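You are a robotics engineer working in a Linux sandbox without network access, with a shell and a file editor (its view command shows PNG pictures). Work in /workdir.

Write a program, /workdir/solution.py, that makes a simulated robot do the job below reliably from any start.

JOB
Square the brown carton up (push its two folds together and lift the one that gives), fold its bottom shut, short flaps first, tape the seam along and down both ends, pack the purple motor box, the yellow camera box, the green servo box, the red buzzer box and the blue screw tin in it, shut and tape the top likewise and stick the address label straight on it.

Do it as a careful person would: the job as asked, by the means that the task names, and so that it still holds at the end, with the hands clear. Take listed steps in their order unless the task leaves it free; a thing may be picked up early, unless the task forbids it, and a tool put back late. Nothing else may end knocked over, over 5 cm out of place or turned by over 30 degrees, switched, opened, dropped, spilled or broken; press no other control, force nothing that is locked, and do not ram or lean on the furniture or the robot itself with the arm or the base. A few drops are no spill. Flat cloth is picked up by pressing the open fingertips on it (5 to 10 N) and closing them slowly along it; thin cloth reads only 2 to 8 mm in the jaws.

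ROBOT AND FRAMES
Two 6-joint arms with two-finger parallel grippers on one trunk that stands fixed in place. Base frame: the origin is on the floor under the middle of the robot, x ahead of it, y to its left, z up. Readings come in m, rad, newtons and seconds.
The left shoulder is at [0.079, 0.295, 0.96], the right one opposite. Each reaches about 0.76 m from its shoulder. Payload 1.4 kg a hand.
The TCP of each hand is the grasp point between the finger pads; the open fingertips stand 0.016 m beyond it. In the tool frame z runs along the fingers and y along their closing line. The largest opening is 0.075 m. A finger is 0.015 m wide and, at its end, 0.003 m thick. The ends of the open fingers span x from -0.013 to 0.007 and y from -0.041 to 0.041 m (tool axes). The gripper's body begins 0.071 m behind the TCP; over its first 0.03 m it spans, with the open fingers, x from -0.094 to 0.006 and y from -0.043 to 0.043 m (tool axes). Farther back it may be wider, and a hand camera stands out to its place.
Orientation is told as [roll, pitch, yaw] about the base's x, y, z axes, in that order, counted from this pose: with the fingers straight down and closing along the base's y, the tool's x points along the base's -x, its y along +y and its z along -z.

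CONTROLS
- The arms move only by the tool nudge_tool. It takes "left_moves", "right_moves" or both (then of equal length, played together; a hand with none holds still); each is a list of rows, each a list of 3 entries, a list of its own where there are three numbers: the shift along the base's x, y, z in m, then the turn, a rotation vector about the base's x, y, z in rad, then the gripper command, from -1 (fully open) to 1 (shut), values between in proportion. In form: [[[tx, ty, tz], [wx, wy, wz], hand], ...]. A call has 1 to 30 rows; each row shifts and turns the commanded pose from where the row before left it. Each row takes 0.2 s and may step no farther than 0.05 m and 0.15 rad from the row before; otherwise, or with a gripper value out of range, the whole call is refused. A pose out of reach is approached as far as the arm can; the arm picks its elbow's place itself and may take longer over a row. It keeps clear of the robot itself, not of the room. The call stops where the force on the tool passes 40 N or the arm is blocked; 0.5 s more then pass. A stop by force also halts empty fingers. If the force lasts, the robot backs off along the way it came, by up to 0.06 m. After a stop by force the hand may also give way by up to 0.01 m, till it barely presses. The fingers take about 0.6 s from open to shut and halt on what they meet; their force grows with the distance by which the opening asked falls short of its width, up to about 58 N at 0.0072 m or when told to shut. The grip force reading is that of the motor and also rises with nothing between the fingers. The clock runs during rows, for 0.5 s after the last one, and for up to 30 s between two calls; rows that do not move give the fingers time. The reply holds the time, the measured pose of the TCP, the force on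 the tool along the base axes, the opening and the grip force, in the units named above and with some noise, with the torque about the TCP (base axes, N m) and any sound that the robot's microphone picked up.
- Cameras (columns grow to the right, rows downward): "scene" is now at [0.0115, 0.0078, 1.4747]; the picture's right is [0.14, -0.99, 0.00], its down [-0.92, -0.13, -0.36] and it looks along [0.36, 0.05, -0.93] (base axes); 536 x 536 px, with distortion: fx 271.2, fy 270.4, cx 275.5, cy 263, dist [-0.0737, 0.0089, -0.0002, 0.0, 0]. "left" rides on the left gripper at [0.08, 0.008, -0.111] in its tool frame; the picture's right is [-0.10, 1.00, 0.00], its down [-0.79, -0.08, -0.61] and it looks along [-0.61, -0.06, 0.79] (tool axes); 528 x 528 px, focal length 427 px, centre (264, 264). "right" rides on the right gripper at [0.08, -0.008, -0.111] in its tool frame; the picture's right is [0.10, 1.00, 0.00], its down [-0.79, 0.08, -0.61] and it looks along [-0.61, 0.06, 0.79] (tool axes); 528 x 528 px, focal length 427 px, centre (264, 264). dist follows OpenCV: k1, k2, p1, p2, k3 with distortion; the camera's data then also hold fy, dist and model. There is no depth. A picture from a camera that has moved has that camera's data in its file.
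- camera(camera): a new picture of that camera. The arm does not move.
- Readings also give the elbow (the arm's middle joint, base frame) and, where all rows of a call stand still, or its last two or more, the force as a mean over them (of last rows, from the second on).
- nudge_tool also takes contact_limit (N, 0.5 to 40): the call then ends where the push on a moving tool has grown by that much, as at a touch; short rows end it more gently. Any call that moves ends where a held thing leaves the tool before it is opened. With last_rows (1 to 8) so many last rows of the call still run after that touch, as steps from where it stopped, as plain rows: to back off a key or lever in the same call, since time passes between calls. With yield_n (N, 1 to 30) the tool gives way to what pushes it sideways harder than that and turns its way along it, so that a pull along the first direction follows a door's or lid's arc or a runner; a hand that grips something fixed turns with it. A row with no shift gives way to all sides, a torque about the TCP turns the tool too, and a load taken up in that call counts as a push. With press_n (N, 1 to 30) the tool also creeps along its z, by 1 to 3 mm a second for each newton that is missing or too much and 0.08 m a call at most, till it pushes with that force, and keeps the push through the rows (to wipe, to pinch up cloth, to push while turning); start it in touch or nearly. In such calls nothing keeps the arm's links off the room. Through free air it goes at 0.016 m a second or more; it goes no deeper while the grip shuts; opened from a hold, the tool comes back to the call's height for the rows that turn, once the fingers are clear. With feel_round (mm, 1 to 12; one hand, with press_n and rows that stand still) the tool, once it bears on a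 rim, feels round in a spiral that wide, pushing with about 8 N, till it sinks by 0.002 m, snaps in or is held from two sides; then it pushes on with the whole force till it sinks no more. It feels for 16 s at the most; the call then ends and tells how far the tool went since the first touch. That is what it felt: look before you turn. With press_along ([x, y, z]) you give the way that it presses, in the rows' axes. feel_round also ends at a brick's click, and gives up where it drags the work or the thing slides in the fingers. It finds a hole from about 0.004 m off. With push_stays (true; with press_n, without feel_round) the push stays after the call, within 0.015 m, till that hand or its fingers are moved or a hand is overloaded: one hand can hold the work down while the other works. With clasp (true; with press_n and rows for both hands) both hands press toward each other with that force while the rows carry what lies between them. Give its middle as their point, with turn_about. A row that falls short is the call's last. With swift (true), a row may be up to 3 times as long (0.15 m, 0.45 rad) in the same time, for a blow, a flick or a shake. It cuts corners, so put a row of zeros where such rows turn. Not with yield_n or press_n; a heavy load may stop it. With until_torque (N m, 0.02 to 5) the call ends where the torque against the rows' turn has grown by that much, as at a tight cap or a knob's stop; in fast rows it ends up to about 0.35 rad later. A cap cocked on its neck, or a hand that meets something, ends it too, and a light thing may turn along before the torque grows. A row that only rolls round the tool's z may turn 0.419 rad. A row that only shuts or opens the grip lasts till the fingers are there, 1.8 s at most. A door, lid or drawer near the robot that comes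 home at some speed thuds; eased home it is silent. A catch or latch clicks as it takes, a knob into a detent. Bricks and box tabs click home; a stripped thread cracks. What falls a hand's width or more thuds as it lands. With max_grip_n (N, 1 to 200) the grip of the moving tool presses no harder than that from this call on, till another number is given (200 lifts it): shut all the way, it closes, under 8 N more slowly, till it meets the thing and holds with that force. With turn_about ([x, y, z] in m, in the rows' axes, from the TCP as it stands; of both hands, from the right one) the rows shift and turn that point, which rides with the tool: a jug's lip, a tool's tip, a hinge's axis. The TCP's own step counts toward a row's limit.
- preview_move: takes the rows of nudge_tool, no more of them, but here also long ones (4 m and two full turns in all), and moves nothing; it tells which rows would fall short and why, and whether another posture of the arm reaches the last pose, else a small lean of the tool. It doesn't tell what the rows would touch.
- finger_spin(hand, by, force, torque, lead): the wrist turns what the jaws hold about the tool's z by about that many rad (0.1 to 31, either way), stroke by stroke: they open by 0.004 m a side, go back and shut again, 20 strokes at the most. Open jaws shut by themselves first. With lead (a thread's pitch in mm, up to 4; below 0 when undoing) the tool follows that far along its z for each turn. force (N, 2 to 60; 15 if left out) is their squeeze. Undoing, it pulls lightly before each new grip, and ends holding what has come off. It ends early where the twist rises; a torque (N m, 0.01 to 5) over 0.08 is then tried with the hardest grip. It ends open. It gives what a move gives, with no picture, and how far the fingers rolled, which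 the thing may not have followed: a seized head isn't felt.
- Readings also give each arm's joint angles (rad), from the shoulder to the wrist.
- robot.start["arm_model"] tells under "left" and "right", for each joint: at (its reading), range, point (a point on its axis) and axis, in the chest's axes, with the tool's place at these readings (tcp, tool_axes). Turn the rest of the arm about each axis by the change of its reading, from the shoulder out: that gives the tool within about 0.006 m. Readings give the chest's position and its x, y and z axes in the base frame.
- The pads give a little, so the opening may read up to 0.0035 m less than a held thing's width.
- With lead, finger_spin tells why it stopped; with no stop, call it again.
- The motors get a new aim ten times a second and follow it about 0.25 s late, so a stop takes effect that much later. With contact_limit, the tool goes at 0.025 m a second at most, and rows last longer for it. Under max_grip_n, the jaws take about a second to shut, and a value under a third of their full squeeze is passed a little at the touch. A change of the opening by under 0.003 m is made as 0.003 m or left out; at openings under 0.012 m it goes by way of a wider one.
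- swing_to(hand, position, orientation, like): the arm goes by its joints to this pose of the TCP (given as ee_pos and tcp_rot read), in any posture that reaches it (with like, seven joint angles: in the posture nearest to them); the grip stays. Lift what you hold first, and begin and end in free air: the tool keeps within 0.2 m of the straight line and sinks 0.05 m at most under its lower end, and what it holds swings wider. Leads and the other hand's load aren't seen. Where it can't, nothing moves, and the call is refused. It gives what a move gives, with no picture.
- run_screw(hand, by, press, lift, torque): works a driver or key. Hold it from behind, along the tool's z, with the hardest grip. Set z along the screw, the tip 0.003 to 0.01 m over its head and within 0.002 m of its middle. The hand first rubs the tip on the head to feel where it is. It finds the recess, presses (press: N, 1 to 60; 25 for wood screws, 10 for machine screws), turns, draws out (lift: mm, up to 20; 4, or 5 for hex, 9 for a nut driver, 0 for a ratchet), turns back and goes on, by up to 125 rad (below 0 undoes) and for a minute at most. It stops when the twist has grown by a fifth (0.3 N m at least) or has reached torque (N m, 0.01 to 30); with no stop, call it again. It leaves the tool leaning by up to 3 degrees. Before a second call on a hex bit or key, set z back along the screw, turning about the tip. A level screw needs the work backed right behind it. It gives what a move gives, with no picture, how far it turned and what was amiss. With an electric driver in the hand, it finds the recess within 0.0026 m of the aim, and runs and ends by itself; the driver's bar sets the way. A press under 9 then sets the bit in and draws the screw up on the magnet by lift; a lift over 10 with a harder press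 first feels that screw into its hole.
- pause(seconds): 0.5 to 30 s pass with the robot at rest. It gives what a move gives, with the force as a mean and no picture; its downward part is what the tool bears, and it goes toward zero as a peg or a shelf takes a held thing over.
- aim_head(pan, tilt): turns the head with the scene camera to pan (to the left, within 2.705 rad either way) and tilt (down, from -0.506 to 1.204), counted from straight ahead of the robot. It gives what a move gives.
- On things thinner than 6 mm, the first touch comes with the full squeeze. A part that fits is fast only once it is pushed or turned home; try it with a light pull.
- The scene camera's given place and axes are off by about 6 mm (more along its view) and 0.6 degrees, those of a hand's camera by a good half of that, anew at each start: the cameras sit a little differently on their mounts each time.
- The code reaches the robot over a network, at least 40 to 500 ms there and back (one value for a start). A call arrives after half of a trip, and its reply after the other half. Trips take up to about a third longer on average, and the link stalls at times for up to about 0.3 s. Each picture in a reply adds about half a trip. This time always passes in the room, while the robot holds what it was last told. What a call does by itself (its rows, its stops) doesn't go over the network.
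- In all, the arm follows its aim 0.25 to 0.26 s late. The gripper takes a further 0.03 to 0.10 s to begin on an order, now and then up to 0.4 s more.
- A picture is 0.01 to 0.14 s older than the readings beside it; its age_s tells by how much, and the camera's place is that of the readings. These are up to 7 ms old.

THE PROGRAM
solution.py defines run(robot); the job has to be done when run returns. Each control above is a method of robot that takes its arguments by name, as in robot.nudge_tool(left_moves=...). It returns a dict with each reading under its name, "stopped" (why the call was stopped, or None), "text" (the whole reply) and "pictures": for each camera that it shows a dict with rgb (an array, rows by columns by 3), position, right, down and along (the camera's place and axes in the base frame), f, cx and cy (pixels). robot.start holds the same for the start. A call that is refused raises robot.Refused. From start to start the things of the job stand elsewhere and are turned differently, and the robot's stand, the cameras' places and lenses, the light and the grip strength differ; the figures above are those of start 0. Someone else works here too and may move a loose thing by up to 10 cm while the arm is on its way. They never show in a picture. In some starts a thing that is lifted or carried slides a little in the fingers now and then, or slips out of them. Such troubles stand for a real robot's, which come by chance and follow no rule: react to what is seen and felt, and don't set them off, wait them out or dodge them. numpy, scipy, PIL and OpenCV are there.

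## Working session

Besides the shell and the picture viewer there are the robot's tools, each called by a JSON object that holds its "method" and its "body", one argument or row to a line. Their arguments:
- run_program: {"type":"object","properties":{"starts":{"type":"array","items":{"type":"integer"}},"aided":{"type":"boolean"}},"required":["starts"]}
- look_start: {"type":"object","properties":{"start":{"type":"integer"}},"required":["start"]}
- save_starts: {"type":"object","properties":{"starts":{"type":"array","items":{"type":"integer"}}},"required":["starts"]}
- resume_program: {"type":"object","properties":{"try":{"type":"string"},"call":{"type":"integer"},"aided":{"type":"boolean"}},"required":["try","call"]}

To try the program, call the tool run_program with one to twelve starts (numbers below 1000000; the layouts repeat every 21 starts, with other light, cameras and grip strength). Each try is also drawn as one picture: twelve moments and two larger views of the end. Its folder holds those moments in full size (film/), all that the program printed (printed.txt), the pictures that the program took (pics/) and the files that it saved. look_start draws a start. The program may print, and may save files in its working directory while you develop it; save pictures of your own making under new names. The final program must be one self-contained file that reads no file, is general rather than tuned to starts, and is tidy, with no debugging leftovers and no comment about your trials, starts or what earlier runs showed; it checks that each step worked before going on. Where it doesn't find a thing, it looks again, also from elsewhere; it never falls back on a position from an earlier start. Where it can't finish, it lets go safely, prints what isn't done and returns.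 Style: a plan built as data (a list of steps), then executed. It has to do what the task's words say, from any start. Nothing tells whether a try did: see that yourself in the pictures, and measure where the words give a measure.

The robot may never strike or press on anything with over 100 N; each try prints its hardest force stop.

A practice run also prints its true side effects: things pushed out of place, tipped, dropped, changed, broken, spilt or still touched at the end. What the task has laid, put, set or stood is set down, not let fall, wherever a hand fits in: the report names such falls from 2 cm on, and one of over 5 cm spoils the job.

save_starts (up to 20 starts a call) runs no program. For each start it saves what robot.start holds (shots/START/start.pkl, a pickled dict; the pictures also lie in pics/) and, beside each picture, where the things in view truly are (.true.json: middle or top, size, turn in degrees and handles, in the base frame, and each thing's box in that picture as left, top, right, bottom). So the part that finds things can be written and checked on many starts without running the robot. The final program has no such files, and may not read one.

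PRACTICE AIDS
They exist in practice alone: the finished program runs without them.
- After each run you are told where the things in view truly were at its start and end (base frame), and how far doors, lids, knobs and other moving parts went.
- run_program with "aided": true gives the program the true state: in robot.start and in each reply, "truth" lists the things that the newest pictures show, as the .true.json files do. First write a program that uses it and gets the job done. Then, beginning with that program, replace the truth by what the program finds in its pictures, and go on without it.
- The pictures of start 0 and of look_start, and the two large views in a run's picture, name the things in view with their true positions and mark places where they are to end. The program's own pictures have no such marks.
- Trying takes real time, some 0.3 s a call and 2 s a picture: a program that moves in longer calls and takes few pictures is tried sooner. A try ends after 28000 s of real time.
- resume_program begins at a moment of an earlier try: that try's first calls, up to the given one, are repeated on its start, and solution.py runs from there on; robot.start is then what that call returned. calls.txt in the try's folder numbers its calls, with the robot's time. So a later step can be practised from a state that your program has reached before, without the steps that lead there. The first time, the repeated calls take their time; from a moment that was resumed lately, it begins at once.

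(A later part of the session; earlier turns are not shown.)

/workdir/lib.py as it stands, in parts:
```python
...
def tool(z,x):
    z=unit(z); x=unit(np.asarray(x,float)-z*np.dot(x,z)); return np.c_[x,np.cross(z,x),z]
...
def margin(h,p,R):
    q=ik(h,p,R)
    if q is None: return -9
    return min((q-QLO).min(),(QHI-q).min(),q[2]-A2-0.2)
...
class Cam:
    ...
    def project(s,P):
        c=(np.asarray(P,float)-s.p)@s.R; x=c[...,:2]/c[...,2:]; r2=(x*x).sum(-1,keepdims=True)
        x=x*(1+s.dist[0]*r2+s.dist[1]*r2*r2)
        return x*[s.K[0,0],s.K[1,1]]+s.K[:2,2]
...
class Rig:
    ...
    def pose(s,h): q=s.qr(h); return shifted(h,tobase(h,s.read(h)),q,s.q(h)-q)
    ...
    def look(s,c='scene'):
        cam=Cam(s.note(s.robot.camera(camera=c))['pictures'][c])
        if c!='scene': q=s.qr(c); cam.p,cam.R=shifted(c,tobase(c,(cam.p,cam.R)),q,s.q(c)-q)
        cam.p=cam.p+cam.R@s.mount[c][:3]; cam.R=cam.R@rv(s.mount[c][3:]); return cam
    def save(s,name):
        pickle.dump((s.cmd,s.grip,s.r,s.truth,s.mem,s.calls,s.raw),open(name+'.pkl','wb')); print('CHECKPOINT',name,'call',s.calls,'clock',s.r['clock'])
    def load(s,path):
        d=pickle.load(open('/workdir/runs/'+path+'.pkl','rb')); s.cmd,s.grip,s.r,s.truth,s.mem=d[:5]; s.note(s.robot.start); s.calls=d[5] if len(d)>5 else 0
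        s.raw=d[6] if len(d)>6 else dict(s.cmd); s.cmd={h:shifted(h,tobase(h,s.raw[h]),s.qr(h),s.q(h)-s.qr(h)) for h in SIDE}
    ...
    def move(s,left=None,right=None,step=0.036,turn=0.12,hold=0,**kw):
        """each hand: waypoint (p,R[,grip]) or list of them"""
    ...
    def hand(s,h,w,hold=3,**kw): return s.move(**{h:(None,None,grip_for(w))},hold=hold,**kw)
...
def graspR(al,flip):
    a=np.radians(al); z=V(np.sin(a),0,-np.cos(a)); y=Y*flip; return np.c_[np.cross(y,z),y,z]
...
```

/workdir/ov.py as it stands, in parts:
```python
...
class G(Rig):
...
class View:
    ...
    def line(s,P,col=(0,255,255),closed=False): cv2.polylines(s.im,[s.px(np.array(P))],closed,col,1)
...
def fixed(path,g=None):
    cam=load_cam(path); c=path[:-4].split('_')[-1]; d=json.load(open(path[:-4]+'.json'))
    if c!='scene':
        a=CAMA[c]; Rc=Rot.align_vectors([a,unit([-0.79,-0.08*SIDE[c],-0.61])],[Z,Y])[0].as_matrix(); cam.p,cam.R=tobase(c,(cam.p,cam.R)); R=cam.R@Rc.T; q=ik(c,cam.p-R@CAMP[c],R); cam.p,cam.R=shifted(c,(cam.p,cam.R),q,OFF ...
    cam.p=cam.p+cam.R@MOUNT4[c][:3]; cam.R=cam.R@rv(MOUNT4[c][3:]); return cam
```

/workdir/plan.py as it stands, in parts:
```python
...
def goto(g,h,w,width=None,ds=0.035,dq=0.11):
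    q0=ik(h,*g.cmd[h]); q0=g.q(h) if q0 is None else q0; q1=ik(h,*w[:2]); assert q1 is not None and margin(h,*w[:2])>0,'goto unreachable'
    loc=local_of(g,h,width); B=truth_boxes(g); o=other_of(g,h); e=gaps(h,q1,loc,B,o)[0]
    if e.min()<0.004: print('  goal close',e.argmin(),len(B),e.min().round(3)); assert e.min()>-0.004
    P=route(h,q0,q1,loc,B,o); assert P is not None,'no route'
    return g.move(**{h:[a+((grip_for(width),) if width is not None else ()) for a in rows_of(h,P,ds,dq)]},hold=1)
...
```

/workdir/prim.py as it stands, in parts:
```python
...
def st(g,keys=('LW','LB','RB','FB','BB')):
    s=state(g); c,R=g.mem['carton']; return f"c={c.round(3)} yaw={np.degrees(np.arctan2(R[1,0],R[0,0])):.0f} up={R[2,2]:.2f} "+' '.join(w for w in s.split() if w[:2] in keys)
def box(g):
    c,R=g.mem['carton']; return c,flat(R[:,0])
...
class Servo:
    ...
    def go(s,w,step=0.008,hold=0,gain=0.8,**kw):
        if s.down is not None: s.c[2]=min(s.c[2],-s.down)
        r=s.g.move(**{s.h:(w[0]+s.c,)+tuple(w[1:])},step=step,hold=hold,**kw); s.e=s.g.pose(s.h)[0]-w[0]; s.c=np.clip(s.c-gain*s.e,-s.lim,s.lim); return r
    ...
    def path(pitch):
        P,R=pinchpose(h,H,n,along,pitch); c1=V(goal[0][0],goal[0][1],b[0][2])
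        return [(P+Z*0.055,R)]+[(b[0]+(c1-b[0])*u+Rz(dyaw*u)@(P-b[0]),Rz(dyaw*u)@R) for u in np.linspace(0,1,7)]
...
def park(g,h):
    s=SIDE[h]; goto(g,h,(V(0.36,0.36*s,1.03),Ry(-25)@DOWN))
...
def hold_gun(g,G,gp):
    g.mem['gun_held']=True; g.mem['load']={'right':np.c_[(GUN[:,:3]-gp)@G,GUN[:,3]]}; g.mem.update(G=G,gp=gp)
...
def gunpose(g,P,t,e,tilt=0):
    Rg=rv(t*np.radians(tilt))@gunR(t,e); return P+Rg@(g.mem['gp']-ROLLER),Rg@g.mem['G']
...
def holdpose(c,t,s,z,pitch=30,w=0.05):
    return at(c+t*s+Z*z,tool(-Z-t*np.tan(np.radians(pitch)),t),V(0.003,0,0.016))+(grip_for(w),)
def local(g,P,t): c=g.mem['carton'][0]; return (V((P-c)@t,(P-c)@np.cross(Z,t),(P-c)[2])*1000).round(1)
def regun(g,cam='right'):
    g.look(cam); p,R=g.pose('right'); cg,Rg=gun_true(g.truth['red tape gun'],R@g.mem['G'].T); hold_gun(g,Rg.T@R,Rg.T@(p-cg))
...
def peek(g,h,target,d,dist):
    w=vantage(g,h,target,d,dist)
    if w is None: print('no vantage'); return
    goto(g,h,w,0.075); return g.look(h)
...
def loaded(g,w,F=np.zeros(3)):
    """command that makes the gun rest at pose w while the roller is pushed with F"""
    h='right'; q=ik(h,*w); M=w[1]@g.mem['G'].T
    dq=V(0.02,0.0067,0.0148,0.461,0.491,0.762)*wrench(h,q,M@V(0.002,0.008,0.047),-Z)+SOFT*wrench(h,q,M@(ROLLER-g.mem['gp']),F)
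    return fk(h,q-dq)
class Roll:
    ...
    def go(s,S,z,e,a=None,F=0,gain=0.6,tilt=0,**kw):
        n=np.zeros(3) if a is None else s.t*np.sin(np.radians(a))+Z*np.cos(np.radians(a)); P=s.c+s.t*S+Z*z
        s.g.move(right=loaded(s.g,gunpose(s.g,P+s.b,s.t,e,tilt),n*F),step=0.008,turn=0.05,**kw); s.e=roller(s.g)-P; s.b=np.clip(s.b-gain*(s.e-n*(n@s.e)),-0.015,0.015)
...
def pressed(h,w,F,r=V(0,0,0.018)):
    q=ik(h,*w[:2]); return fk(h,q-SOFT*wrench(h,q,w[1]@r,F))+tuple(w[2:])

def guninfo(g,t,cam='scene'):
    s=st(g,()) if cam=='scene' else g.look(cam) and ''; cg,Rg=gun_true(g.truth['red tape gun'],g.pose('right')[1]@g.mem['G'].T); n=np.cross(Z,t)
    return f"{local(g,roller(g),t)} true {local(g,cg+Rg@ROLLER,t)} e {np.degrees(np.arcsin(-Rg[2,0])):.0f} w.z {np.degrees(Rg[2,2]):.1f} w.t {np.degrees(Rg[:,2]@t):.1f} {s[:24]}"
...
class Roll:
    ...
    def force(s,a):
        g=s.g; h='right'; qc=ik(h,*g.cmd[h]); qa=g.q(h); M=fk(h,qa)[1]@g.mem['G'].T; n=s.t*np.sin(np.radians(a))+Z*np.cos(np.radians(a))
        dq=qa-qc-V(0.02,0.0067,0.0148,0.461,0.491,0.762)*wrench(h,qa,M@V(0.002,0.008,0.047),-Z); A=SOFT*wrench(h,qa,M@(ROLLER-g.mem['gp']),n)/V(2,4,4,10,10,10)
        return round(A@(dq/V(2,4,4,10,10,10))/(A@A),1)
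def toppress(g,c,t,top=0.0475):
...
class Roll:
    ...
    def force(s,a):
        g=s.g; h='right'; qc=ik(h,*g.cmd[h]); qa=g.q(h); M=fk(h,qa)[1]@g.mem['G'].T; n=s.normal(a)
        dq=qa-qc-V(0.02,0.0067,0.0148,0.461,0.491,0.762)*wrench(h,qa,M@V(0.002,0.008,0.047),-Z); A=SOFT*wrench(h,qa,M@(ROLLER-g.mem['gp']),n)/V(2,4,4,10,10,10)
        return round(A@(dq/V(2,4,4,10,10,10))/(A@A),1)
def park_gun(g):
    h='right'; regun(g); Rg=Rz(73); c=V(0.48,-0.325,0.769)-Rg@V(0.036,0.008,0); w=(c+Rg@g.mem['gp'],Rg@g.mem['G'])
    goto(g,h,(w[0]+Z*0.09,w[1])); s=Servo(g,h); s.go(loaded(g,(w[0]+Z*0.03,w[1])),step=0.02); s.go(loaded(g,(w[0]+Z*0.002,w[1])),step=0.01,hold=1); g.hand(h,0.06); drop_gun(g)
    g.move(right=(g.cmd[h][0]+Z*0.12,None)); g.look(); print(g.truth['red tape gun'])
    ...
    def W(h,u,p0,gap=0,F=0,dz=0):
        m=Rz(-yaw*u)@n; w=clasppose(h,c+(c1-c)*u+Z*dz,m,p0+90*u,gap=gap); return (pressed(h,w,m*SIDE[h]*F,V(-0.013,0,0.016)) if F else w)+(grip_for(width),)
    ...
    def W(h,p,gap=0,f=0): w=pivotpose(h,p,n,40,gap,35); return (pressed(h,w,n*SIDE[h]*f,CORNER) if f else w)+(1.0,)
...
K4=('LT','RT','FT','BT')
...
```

```bash
cd /workdir
cat >> prim.py <<'E'
def retake_gun(g):
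    h='right'; g.look(); t=g.truth['red tape gun']; c=np.array(t['centre']); Rg=Rz(t['yaw']); G=graspR(20,-1); gp=V(-0.058,-0.016,-0.004); P=c+Rg@gp
    goto(g,h,(P+Z*0.07,Rg@G),0.06); s=Servo(g,h); s.go((P+Z*0.05,Rg@G),step=0.02); s.go((P,Rg@G),step=0.02); g.hand(h,0,max_grip_n=200); hold_gun(g,G,gp)
    g.move(right=(P+Z*0.12,None),step=0.02); regun(g)
def tape(g):
    st(g); c,t=box(g); t=-t*np.sign(t[0]); n=np.cross(t,Z); r=Roll(g,c,t)
    def info(tag): s=guninfo(g,t); print(tag,r.F,(r.e*1000).round(),'dc',local(g,r.c,t),s[s.index('true'):s.index('w.z')])
    print([round(float(margin('right',*gunpose(g,c+t*S+Z*z,t,e))),2) for S,z,e in[(-0.15,0.03,78),(-0.124,-0.008,78),(-0.103,0.06,76),(0,0.057,58),(0.103,0.057,41),(0.124,-0.008,38),(0.13,-0.008,62)]])
    goto(g,'right',loaded(g,gunpose(g,c-t*0.15+Z*0.03,t,78))); r.go(-0.14,-0.008,78); regun(g)
    HP=lambda z,w:holdpose(c,t,0.03,z,30,w)
    goto(g,'left',HP(0.115,0.055),0.055); s=Servo(g,'left'); s.go(HP(0.10,0.055))
    for z in(0.085,0.07,0.058,0.05): s.go(HP(z,0.055-(0.085-z)*0.5))
    A=HP(0.047,0.036); A=(A[0]+s.c*V(1,1,0),)+A[1:]; g.move(left=pressed('left',A,Z*16),step=0.005,turn=0.03,hold=2); print(g.force('left'),(g.pose('left')[0]-A[0])*1000,st(g,K4)); r.c,_=box(g)
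    r.go(-0.128,-0.008,78)
    r.go(-0.124,-0.008,78,-90,1); r.go(-0.124,-0.008,78,-90,4.5,left=pressed('left',A,Z*16+t*3.5)); info('wall')
    for z in(0.008,0.024,0.036,0.04): r.go(-0.124,z,78,-90,4.5)
    r.go(-0.126,0.04,78,left=pressed('left',A,Z*10))
    for a in(-90,-45,0): r.go(-0.1135+0.0135*np.sin(np.radians(a)),0.047+0.0135*np.cos(np.radians(a)),77)
    r.go(-0.103,0.059,76); r.go(-0.103,0.057,76,0,2); r.go(-0.103,0.057,76,0,4.5); info('press'); r.go(-0.095,0.057,76,0,4.5)
    g.move(left=A,step=0.008); p,R=A[:2]; g.move(left=[(p+Z*0.02,R),(p+Z*0.025+n*0.11+t*0.04,R,1.0)],step=0.02)
    for S in np.arange(-0.07,0.09,0.03): r.go(S,0.057,np.interp(S,[-0.1,0.1],[74,43]),0,4.5)
    r.go(0.092,0.057,43,0,4.5); info(92)
    w=toppress(g,c,t); goto(g,'left',(w[0]+Z*0.03,w[1]),0); s=Servo(g,'left'); s.go((w[0]+Z*0.008,w[1])); w=(w[0]+s.c*V(1,1,0),w[1]); g.move(left=w,step=0.01); g.move(left=pressed('left',w,Z*18),step=0.005,turn=0.03,hold=2)
    r.go(0.103,0.057,41,0,4.5); r.go(0.103,0.060,41)
    for a in(0,45,90): r.go(0.1135+0.0135*np.sin(np.radians(a)),0.047+0.0135*np.cos(np.radians(a)),38)
    r.go(0.127,0.037,38); r.go(0.124,0.037,38,90,1.5); r.go(0.124,0.037,38,90,4.5,left=pressed('left',w,Z*18-t*3)); info('press')
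    for z in(0.024,0.008,-0.008): r.go(0.124,z,38,90,4.5)
    info(z)
    for e in(46,54,62): r.go(0.124+max(0,e-52)*0.0006,-0.008,e,90,2.9)
    p,R=g.cmd['right']; g.move(right=[(p+t*0.04,R)],left=pressed('left',w,Z*10),step=0.01)
    g.move(left=[w,(w[0]+Z*0.03,w[1])],step=0.01); park(g,'left'); print(st(g,K4))
E
cat > solution.py <<'E'
import sys; sys.path.insert(0,'/workdir')
from prim import *
def run(robot):
    g=Rig(robot); g.load('078_start4/b'); st(g); park(g,'left'); retake_gun(g); g.save('a'); tape(g); g.save('b'); park_gun(g); park(g,'right'); g.save('c')
    t=g.truth['address label']; peek(g,'left',np.array(t['centre']),V(1,0,-0.25),0.2); peek(g,'left',np.array(t['centre']),V(0.5,0.3,-1),0.2)
    peek(g,'left',V(0.64,0.0,0.87),V(1,0,-0.6),0.2)
E
```

```text
(no output)
```

{"method": "resume_program", "body": {
  "try": "078_start4",
  "call": 402,
  "aided": true
}}

```text
start 4: the program ran to its end; ended at 681 s after 88 calls; force stops 0; side effects: none; picture: runs/081_start4/film.png
truly, at the start (base frame, m): brown carton middle [0.453, 0.122, 0.742], turned -90.0 degrees; purple motor box middle [0.457, 0.342, 0.764], turned 11.0 degrees; brown carton inside top [0.414, 0.122, 0.818], turned -90.0 degrees; yellow camera box middle [0.638, -0.199, 0.758], turned -35.0 degrees; green servo box middle [0.503, -0.2, 0.757], turned -158.0 degrees; red buzzer box middle [0.374, 0.324, 0.753], turned 97.0 degrees; blue screw tin middle [0.631, -0.108, 0.756], turned -2.0 degrees; address label middle [0.608, 0.371, 0.815], turned -114.0 degrees; brown carton left bottom flap middle [0.373, 0.157, 0.748], turned to 0.0 degrees (shut 90.0, open 0.0); brown carton front bottom flap middle [0.37, 0.122, 0.742], turned to 0.0 degrees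 (shut 90.0, open 0.0); brown carton left wall middle [0.453, 0.157, 0.748], turned to 2.0 degrees (shut 90.0, open 0.0); brown carton left top flap middle [0.533, 0.158, 0.748], turned to 0.0 degrees (shut 90.0, open 0.0); red tape gun middle [0.534, -0.318, 0.769], turned 3.0 degrees; brown carton front top flap middle [0.537, 0.122, 0.742], turned to 0.0 degrees (shut 90.0, open 0.0); brown carton back bottom flap middle [0.37, -0.028, 0.751], turned to 0.0 degrees (shut 90.0, open 0.0); brown carton back wall middle [0.454, -0.028, 0.751], turned to 178.0 degrees (shut 90.0, open 0.0)
truly, at the end (base frame, m): brown carton middle [0.437, -0.063, 0.787], turned 162.0 degrees; purple motor box middle [0.457, 0.342, 0.764], turned 11.0 degrees; yellow camera box middle [0.638, -0.199, 0.758], turned -35.0 degrees; green servo box middle [0.503, -0.2, 0.757], turned -158.0 degrees; red buzzer box middle [0.374, 0.324, 0.753], turned 97.0 degrees; blue screw tin middle [0.631, -0.108, 0.756], turned -2.0 degrees; brown carton left top flap middle [0.53, -0.012, 0.829], turned to 89.9 degrees (shut 90.0, open 0.0); brown carton left wall middle [0.567, -0.024, 0.787], turned to 89.8 degrees (shut 90.0, open 0.0); brown carton back top flap middle [0.472, 0.047, 0.833], turned to 90.2 degrees (shut 90.0, open 0.0); brown carton front top flap middle [0.449, -0.027, 0.833], turned to 90.2 degrees (shut 90.0, open 0.0); brown carton back wall middle [0.484, 0.083, 0.787], turned to 90.2 degrees (shut 90.0, open 0.0); brown carton right top flap middle [0.39, 0.033, 0.829], turned to 89.9 degrees (shut 90.0, open 0.0); brown carton right wall middle [0.354, 0.044, 0.787], turned to 89.8 degrees (shut 90.0, open 0.0); leaflet middle [0.851, 0.014, 0.873], turned -83.0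 degrees; red tape gun middle [0.477, -0.361, 0.769], turned 76.0 degrees; label feeder middle [0.632, 0.36, 0.777], turned -114.0 degrees
truly, parts that move: brown carton left bottom flap turns from 90 (shut) to 0 (open) degrees: 0 at the start, 0 to 89.9 on the way, 89.7 at the end; brown carton front bottom flap turns from 90 (shut) to 0 (open) degrees: 0 at the start, 0 to 0 on the way, 0 at the end; brown carton left wall turns from 90 (shut) to 0 (open) degrees: 2 at the start, 2 to 89.9 on the way, 89.8 at the end; brown carton left top flap turns from 90 (shut) to 0 (open) degrees: 0 at the start, 0 to 135.8 on the way, 89.9 at the end; brown carton front top flap turns from 90 (shut) to 0 (open) degrees: 0 at the start, -0.6 to 90.3 on the way, 90.2 at the end; brown carton back bottom flap turns from 90 (shut) to 0 (open) degrees: 0 at the start, 0 to 90.2 on the way, 90 at the end; brown carton back wall turns from 90 (shut) to 0 (open) degrees: 178 at the start, 90.1 to 178 on the way, 90.2 at the end; brown carton right top flap turns from 90 (shut) to 0 (open) degrees: 0 at the start, 0 to 136.4 on the way, 89.9 at the end
CHECKPOINT a call 411 clock 563.1
[0.66, 0.69, 0.73, 0.8, 0.51, 0.4, 0.52]
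[ 4.4 -3.5 11.9] [-3.7984  2.2511 -1.8486] c=[0.462 0.01  0.788] yaw=-18 up=1.00 RT=90 FT=90 BT=90
  SOUND heard rip
wall 5.2 [ 3. -0.  2.] dc [-4.1  0.3  0. ] true [-126.     2.5   -6.7] e 77 
  SOUND heard snap, rip
  SOUND heard rip
press 7.3 [-3. -2. -1.] dc [-5.   0.3 -0.6] true [-104.4    3.7   56. ] e 76 
  SOUND heard rip
  SOUND heard rip
  SOUND heard rip
  SOUND heard rip
  SOUND heard rip
  SOUND heard rip
  SOUND heard rip
  SOUND heard rip
92 5.3 [-1. -1.  1.] dc [-5.   0.3  2.7] true [89.  -0.5 57.5] e 41 
toppress (-0.03, 10, -60, 270) [0.0027 0.0299] 0.02890970650261559
  SOUND heard rip
press 4.1 [-0. -0.  2.] dc [-4.7  0.5  3. ] true [123.1  -3.6  40.3] e 38 
  SOUND heard rip
  SOUND heard rip, snap, rip
-0.008 4.0 [0. 0. 2.] dc [-5.5  0.3  3.1] true [124.6  -4.3  -5.8] e 39 
  SOUND heard snap
c=[0.461 0.01  0.788] yaw=-18 up=1.00 RT=90 FT=90 BT=90
CHECKPOINT b call 475 clock 649.3
{'name': 'red tape gun', 'centre': [0.477, -0.361, 0.769], 'size': [0.307, 0.125, 0.058], 'yaw': 76.0, 'tilt': 0, 'foot_top_z': [0.74, 0.798], 'handles': [[0.471, -0.456, 0.769]]}
CHECKPOINT c call 484 clock 670.0
```

```bash
cd /workdir; ls runs/081_start4/pics | grep png | tail -6; CROP=215,190,130 python see.py 081 2 600 -4:
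```

```text
531_scene.png
532_right.png
539_scene.png
542_left.png
544_left.png
546_left.png
/workdir/runs/081_start4 18 pics
```

View /workdir/v/a.png

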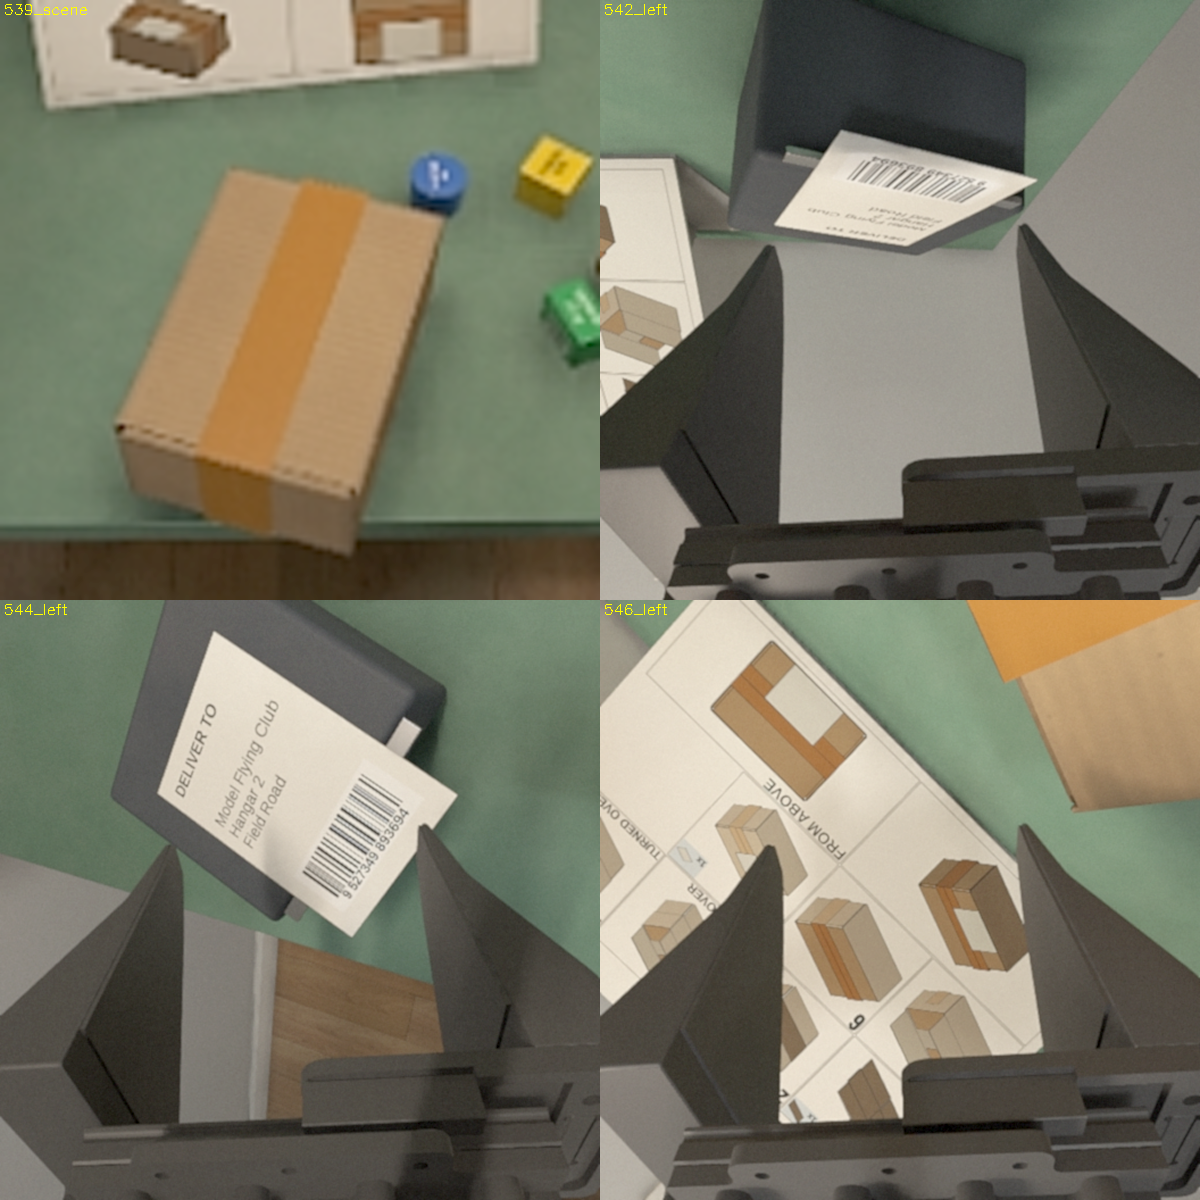

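```bash
cd /workdir; python - <<'E'
import cv2,glob,numpy as np
a=cv2.imread(sorted(glob.glob('runs/074_start4/pics/*scene.png'))[-1])[215:345,215:345]
b=cv2.imread(sorted(glob.glob('runs/076_start4/pics/*scene.png'))[1])[215:345,215:345]
f=cv2.imread('runs/081_start4/film.png'); print(f.shape)
r=lambda i:(255*(cv2.resize(i,(520,520),interpolation=cv2.INTER_CUBIC)/255.)**0.7).astype(np.uint8)
top=np.hstack([r(a),r(b)]); f=f[f.shape[0]-f.shape[1]//2:]; f=cv2.resize(f,(1040,520))
cv2.imwrite('v/a.png',np.vstack([top,f]))
E
```

```text
(1000, 1280, 3)
```

View /workdir/v/a.png

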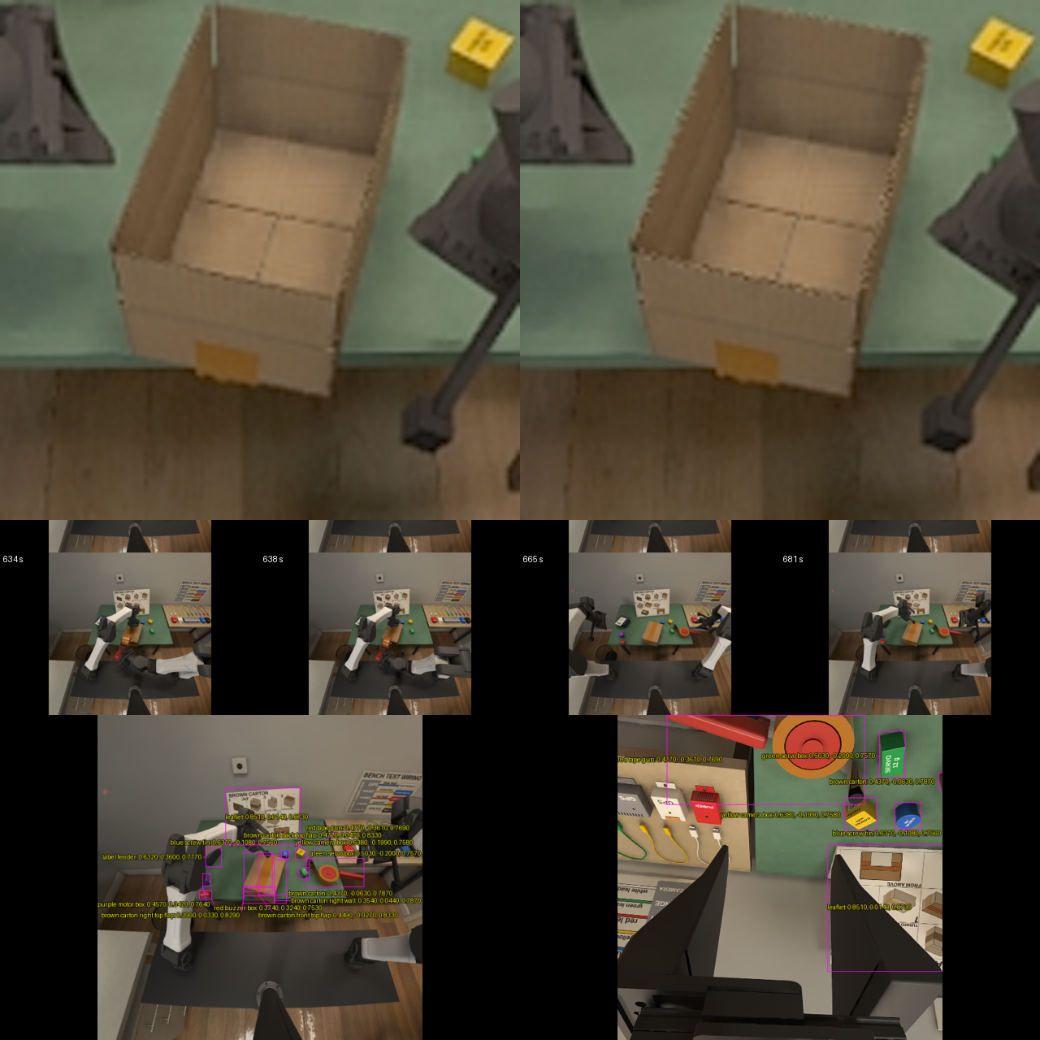

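```bash
cd /workdir; cat >> ov.py <<'E'
def rect(cam,o,u,v,U,Vv,k=3000):
    a,b=np.meshgrid(np.arange(U[0],U[1],1/k),np.arange(Vv[1],Vv[0],-1/k)); uv=cam.project(o+a[...,None]*u+b[...,None]*v).astype(np.float32)
    im=(255*(cv2.remap(cam.rgb[...,::-1],uv[...,0],uv[...,1],cv2.INTER_CUBIC)/255.)**0.65).astype(np.uint8)
    for z in np.arange(np.ceil(Vv[0]*100),Vv[1]*100): y=int((Vv[1]-z/100)*k); cv2.line(im,(0,y),(12,y),(0,255,255)); cv2.putText(im,f'{z*10:.0f}',(14,y+4),0,0.4,(0,255,255))
    return im
E
python - <<'E'
from ov import *
import glob
ims=[]
for run,ck in(('072','e'),('074','b'),('081','c')):
    g=G(run+'_start4/'+ck); cam=fixed(sorted(glob.glob(f'runs/{run}_start4/pics/*scene.png'))[-1]); c,t=box(g); t=-t*np.sign(t[0])
    ims.append(rect(cam,c+t*0.1135,np.cross(Z,t),Z,(-0.09,0.09),(-0.06,0.06)))
cv2.imwrite('v/a.png',np.hstack(ims))
E
```

```text
(no output)
```

View /workdir/v/a.png

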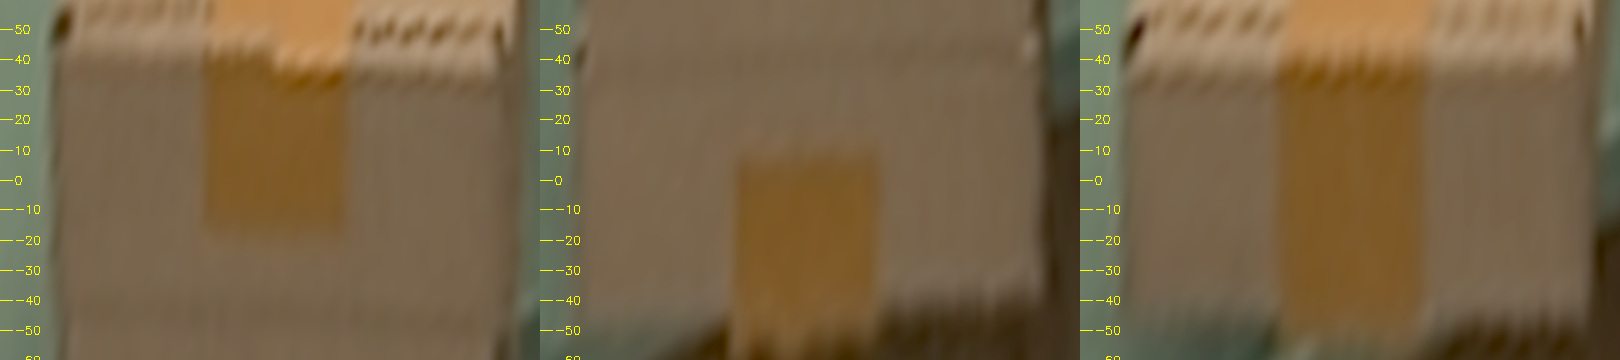

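```bash
cd /workdir
cat >> prim.py <<'E'
def labelR(d,pitch,sx): p=np.radians(pitch); return tool(d*np.cos(p)-Z*np.sin(p),np.cross(Z,d)*sx)
TIP=V(-0.003,0,0.016)
def linfo(g,cam='scene'):
    g.look(cam); t=g.truth['address label']; p,R=g.pose('left'); return f"label {t['centre']} yaw {t['yaw']} tilt {t['tilt']} z {t['foot_top_z']} size {t['size']} rel {((np.array(t['centre'])-p)@R*1000).round()} F {g.force('left')} open {g.r['left_opening']}"
E
cat > solution.py <<'E'
import sys; sys.path.insert(0,'/workdir')
from prim import *
def run(robot):
    g=Rig(robot); g.load('081_start4/c'); g.cmd={h:g.pose(h) for h in SIDE}; h='left'; st(g); t=g.truth['address label']; d=Rz(t['yaw'])@Y; d*=np.sign(d[0]); E=np.array(t['centre'])-d*0.057
    print({(p,sx):round(float(margin(h,*at(E+d*0.018,labelR(d,p,sx),TIP))),2) for p in(10,20,30) for sx in(1,-1)})
    sx=-1; R=labelR(d,20,sx); W=lambda s,z=0:at(E+d*s+Z*z,R,TIP)
    goto(g,h,W(-0.04,0.005),0.032); s=Servo(g,h); s.go(W(-0.02)); s.go(W(-0.005)); s.go(W(0.008)); s.go(W(0.018)); print(linfo(g,h),s.e); g.save('a')
    g.hand(h,0); print(linfo(g,h))
    for a,z in((0.016,0.012),(0.008,0.03),(-0.005,0.055),(-0.02,0.08),(-0.03,0.12)): s.go(W(a,z)); print(linfo(g,h),s.e)
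    g.look(); g.mem['sx']=sx; g.save('b')
E
```

```text
(no output)
```

{"method": "resume_program", "body": {
  "try": "081_start4",
  "call": 484,
  "aided": true
}}

```text
start 4: the program ran to its end; ended at 688 s after 20 calls; force stops 0; side effects: pc label is still touched; picture: runs/082_start4/film.png
truly, at the start (base frame, m): brown carton middle [0.453, 0.122, 0.742], turned -90.0 degrees; purple motor box middle [0.457, 0.342, 0.764], turned 11.0 degrees; brown carton inside top [0.414, 0.122, 0.818], turned -90.0 degrees; yellow camera box middle [0.638, -0.199, 0.758], turned -35.0 degrees; green servo box middle [0.503, -0.2, 0.757], turned -158.0 degrees; red buzzer box middle [0.374, 0.324, 0.753], turned 97.0 degrees; blue screw tin middle [0.631, -0.108, 0.756], turned -2.0 degrees; address label middle [0.608, 0.371, 0.815], turned -114.0 degrees; brown carton left bottom flap middle [0.373, 0.157, 0.748], turned to 0.0 degrees (shut 90.0, open 0.0); brown carton front bottom flap middle [0.37, 0.122, 0.742], turned to 0.0 degrees (shut 90.0, open 0.0); brown carton left wall middle [0.453, 0.157, 0.748], turned to 2.0 degrees (shut 90.0, open 0.0); brown carton left top flap middle [0.533, 0.158, 0.748], turned to 0.0 degrees (shut 90.0, open 0.0); red tape gun middle [0.534, -0.318, 0.769], turned 3.0 degrees; brown carton front top flap middle [0.537, 0.122, 0.742], turned to 0.0 degrees (shut 90.0, open 0.0); brown carton back bottom flap middle [0.37, -0.028, 0.751], turned to 0.0 degrees (shut 90.0, open 0.0); brown carton back wall middle [0.454, -0.028, 0.751], turned to 178.0 degrees (shut 90.0, open 0.0)
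truly, at the end (base frame, m): brown carton middle [0.437, -0.063, 0.787], turned 162.0 degrees; purple motor box middle [0.457, 0.342, 0.764], turned 11.0 degrees; yellow camera box middle [0.638, -0.199, 0.758], turned -35.0 degrees; green servo box middle [0.503, -0.2, 0.757], turned -158.0 degrees; red buzzer box middle [0.374, 0.324, 0.753], turned 97.0 degrees; blue screw tin middle [0.631, -0.108, 0.756], turned -2.0 degrees; address label middle [0.556, 0.39, 0.91], turned -113.0 degrees; label feeder middle [0.632, 0.36, 0.777], turned -114.0 degrees; red tape gun middle [0.477, -0.361, 0.769], turned 76.0 degrees; brown carton back top flap middle [0.472, 0.047, 0.833], turned to 90.2 degrees (shut 90.0, open 0.0); brown carton front top flap middle [0.449, -0.027, 0.833], turned to 90.2 degrees (shut 90.0, open 0.0); brown carton right top flap middle [0.39, 0.033, 0.829], turned to 89.9 degrees (shut 90.0, open 0.0); brown carton right wall middle [0.354, 0.044, 0.787], turned to 89.8 degrees (shut 90.0, open 0.0)
truly, parts that move: brown carton left bottom flap turns from 90 (shut) to 0 (open) degrees: 0 at the start, 0 to 89.7 on the way, 89.7 at the end; brown carton front bottom flap turns from 90 (shut) to 0 (open) degrees: 0 at the start, 0 to 0 on the way, 0 at the end; brown carton left wall turns from 90 (shut) to 0 (open) degrees: 2 at the start, 2 to 2 on the way, 2 at the end; brown carton left top flap turns from 90 (shut) to 0 (open) degrees: 0 at the start, 0 to 90 on the way, 89.9 at the end; brown carton front top flap turns from 90 (shut) to 0 (open) degrees: 0 at the start, 0 to 90.3 on the way, 90.2 at the end; brown carton back bottom flap turns from 90 (shut) to 0 (open) degrees: 0 at the start, 0 to 90 on the way, 90 at the end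; brown carton back wall turns from 90 (shut) to 0 (open) degrees: 178 at the start, 90.1 to 178 on the way, 90.2 at the end; brown carton back top flap turns from 90 (shut) to 0 (open) degrees: 52.9 at the start, 52.9 to 90.3 on the way, 90.2 at the end
{(10, 1): 0.12, (10, -1): 0.39, (20, 1): 0.17, (20, -1): 0.7, (30, 1): 0.06, (30, -1): 0.81}
label [0.608, 0.371, 0.815] yaw -114.0 tilt 0 z [0.814, 0.816] size [0.076, 0.114, 0.0] rel [ -3. -13.  53.] F [-4.7 -1.9  2.3] open 0.0319 [0.0007 0.0011 0.0009]
CHECKPOINT a call 491 clock 678.7
label [0.609, 0.37, 0.822] yaw -114.0 tilt 0 z [0.815, 0.828] size [0.076, 0.114, 0.0] rel [ -2. -16.  51.] F [-2.6 -0.3  3.2] open 0.0003
label [0.607, 0.369, 0.824] yaw -114.0 tilt 6 z [0.815, 0.832] size [0.076, 0.114, 0.0] rel [ -1. -12.  53.] F [ 4.8  1.9 -4.6] open 0.0001 [ 0.0018 -0.0004 -0.002 ]
label [0.599, 0.374, 0.833] yaw -113.0 tilt 19 z [0.815, 0.851] size [0.076, 0.114, 0.0] rel [ 0. -3. 56.] F [ 4.2  1.1 -2.6] open 0.0001 [ 0.0022  0.0018 -0.0014]
label [0.58, 0.381, 0.848] yaw -113.0 tilt 34 z [0.818, 0.877] size [0.076, 0.114, 0.0] rel [ 0.  9. 54.] F [ 4.1  2.  -2.7] open 0.0003 [ 0.0006  0.0012 -0.0002]
label [0.565, 0.386, 0.872] yaw -113.0 tilt 35 z [0.843, 0.902] size [0.076, 0.114, 0.0] rel [ 0. 11. 54.] F [ 4.5  1.1 -3. ] open 0.0001 [-0.0001 -0.0006  0.0003]
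label [0.556, 0.391, 0.91] yaw -113.0 tilt 35 z [0.881, 0.94] size [0.076, 0.114, 0.0] rel [ 0. 10. 54.] F [ 0.3 -1.1 -3.3] open 0.0001 [-0.0003  0.0003 -0.002 ]
CHECKPOINT b call 504 clock 687.8
```

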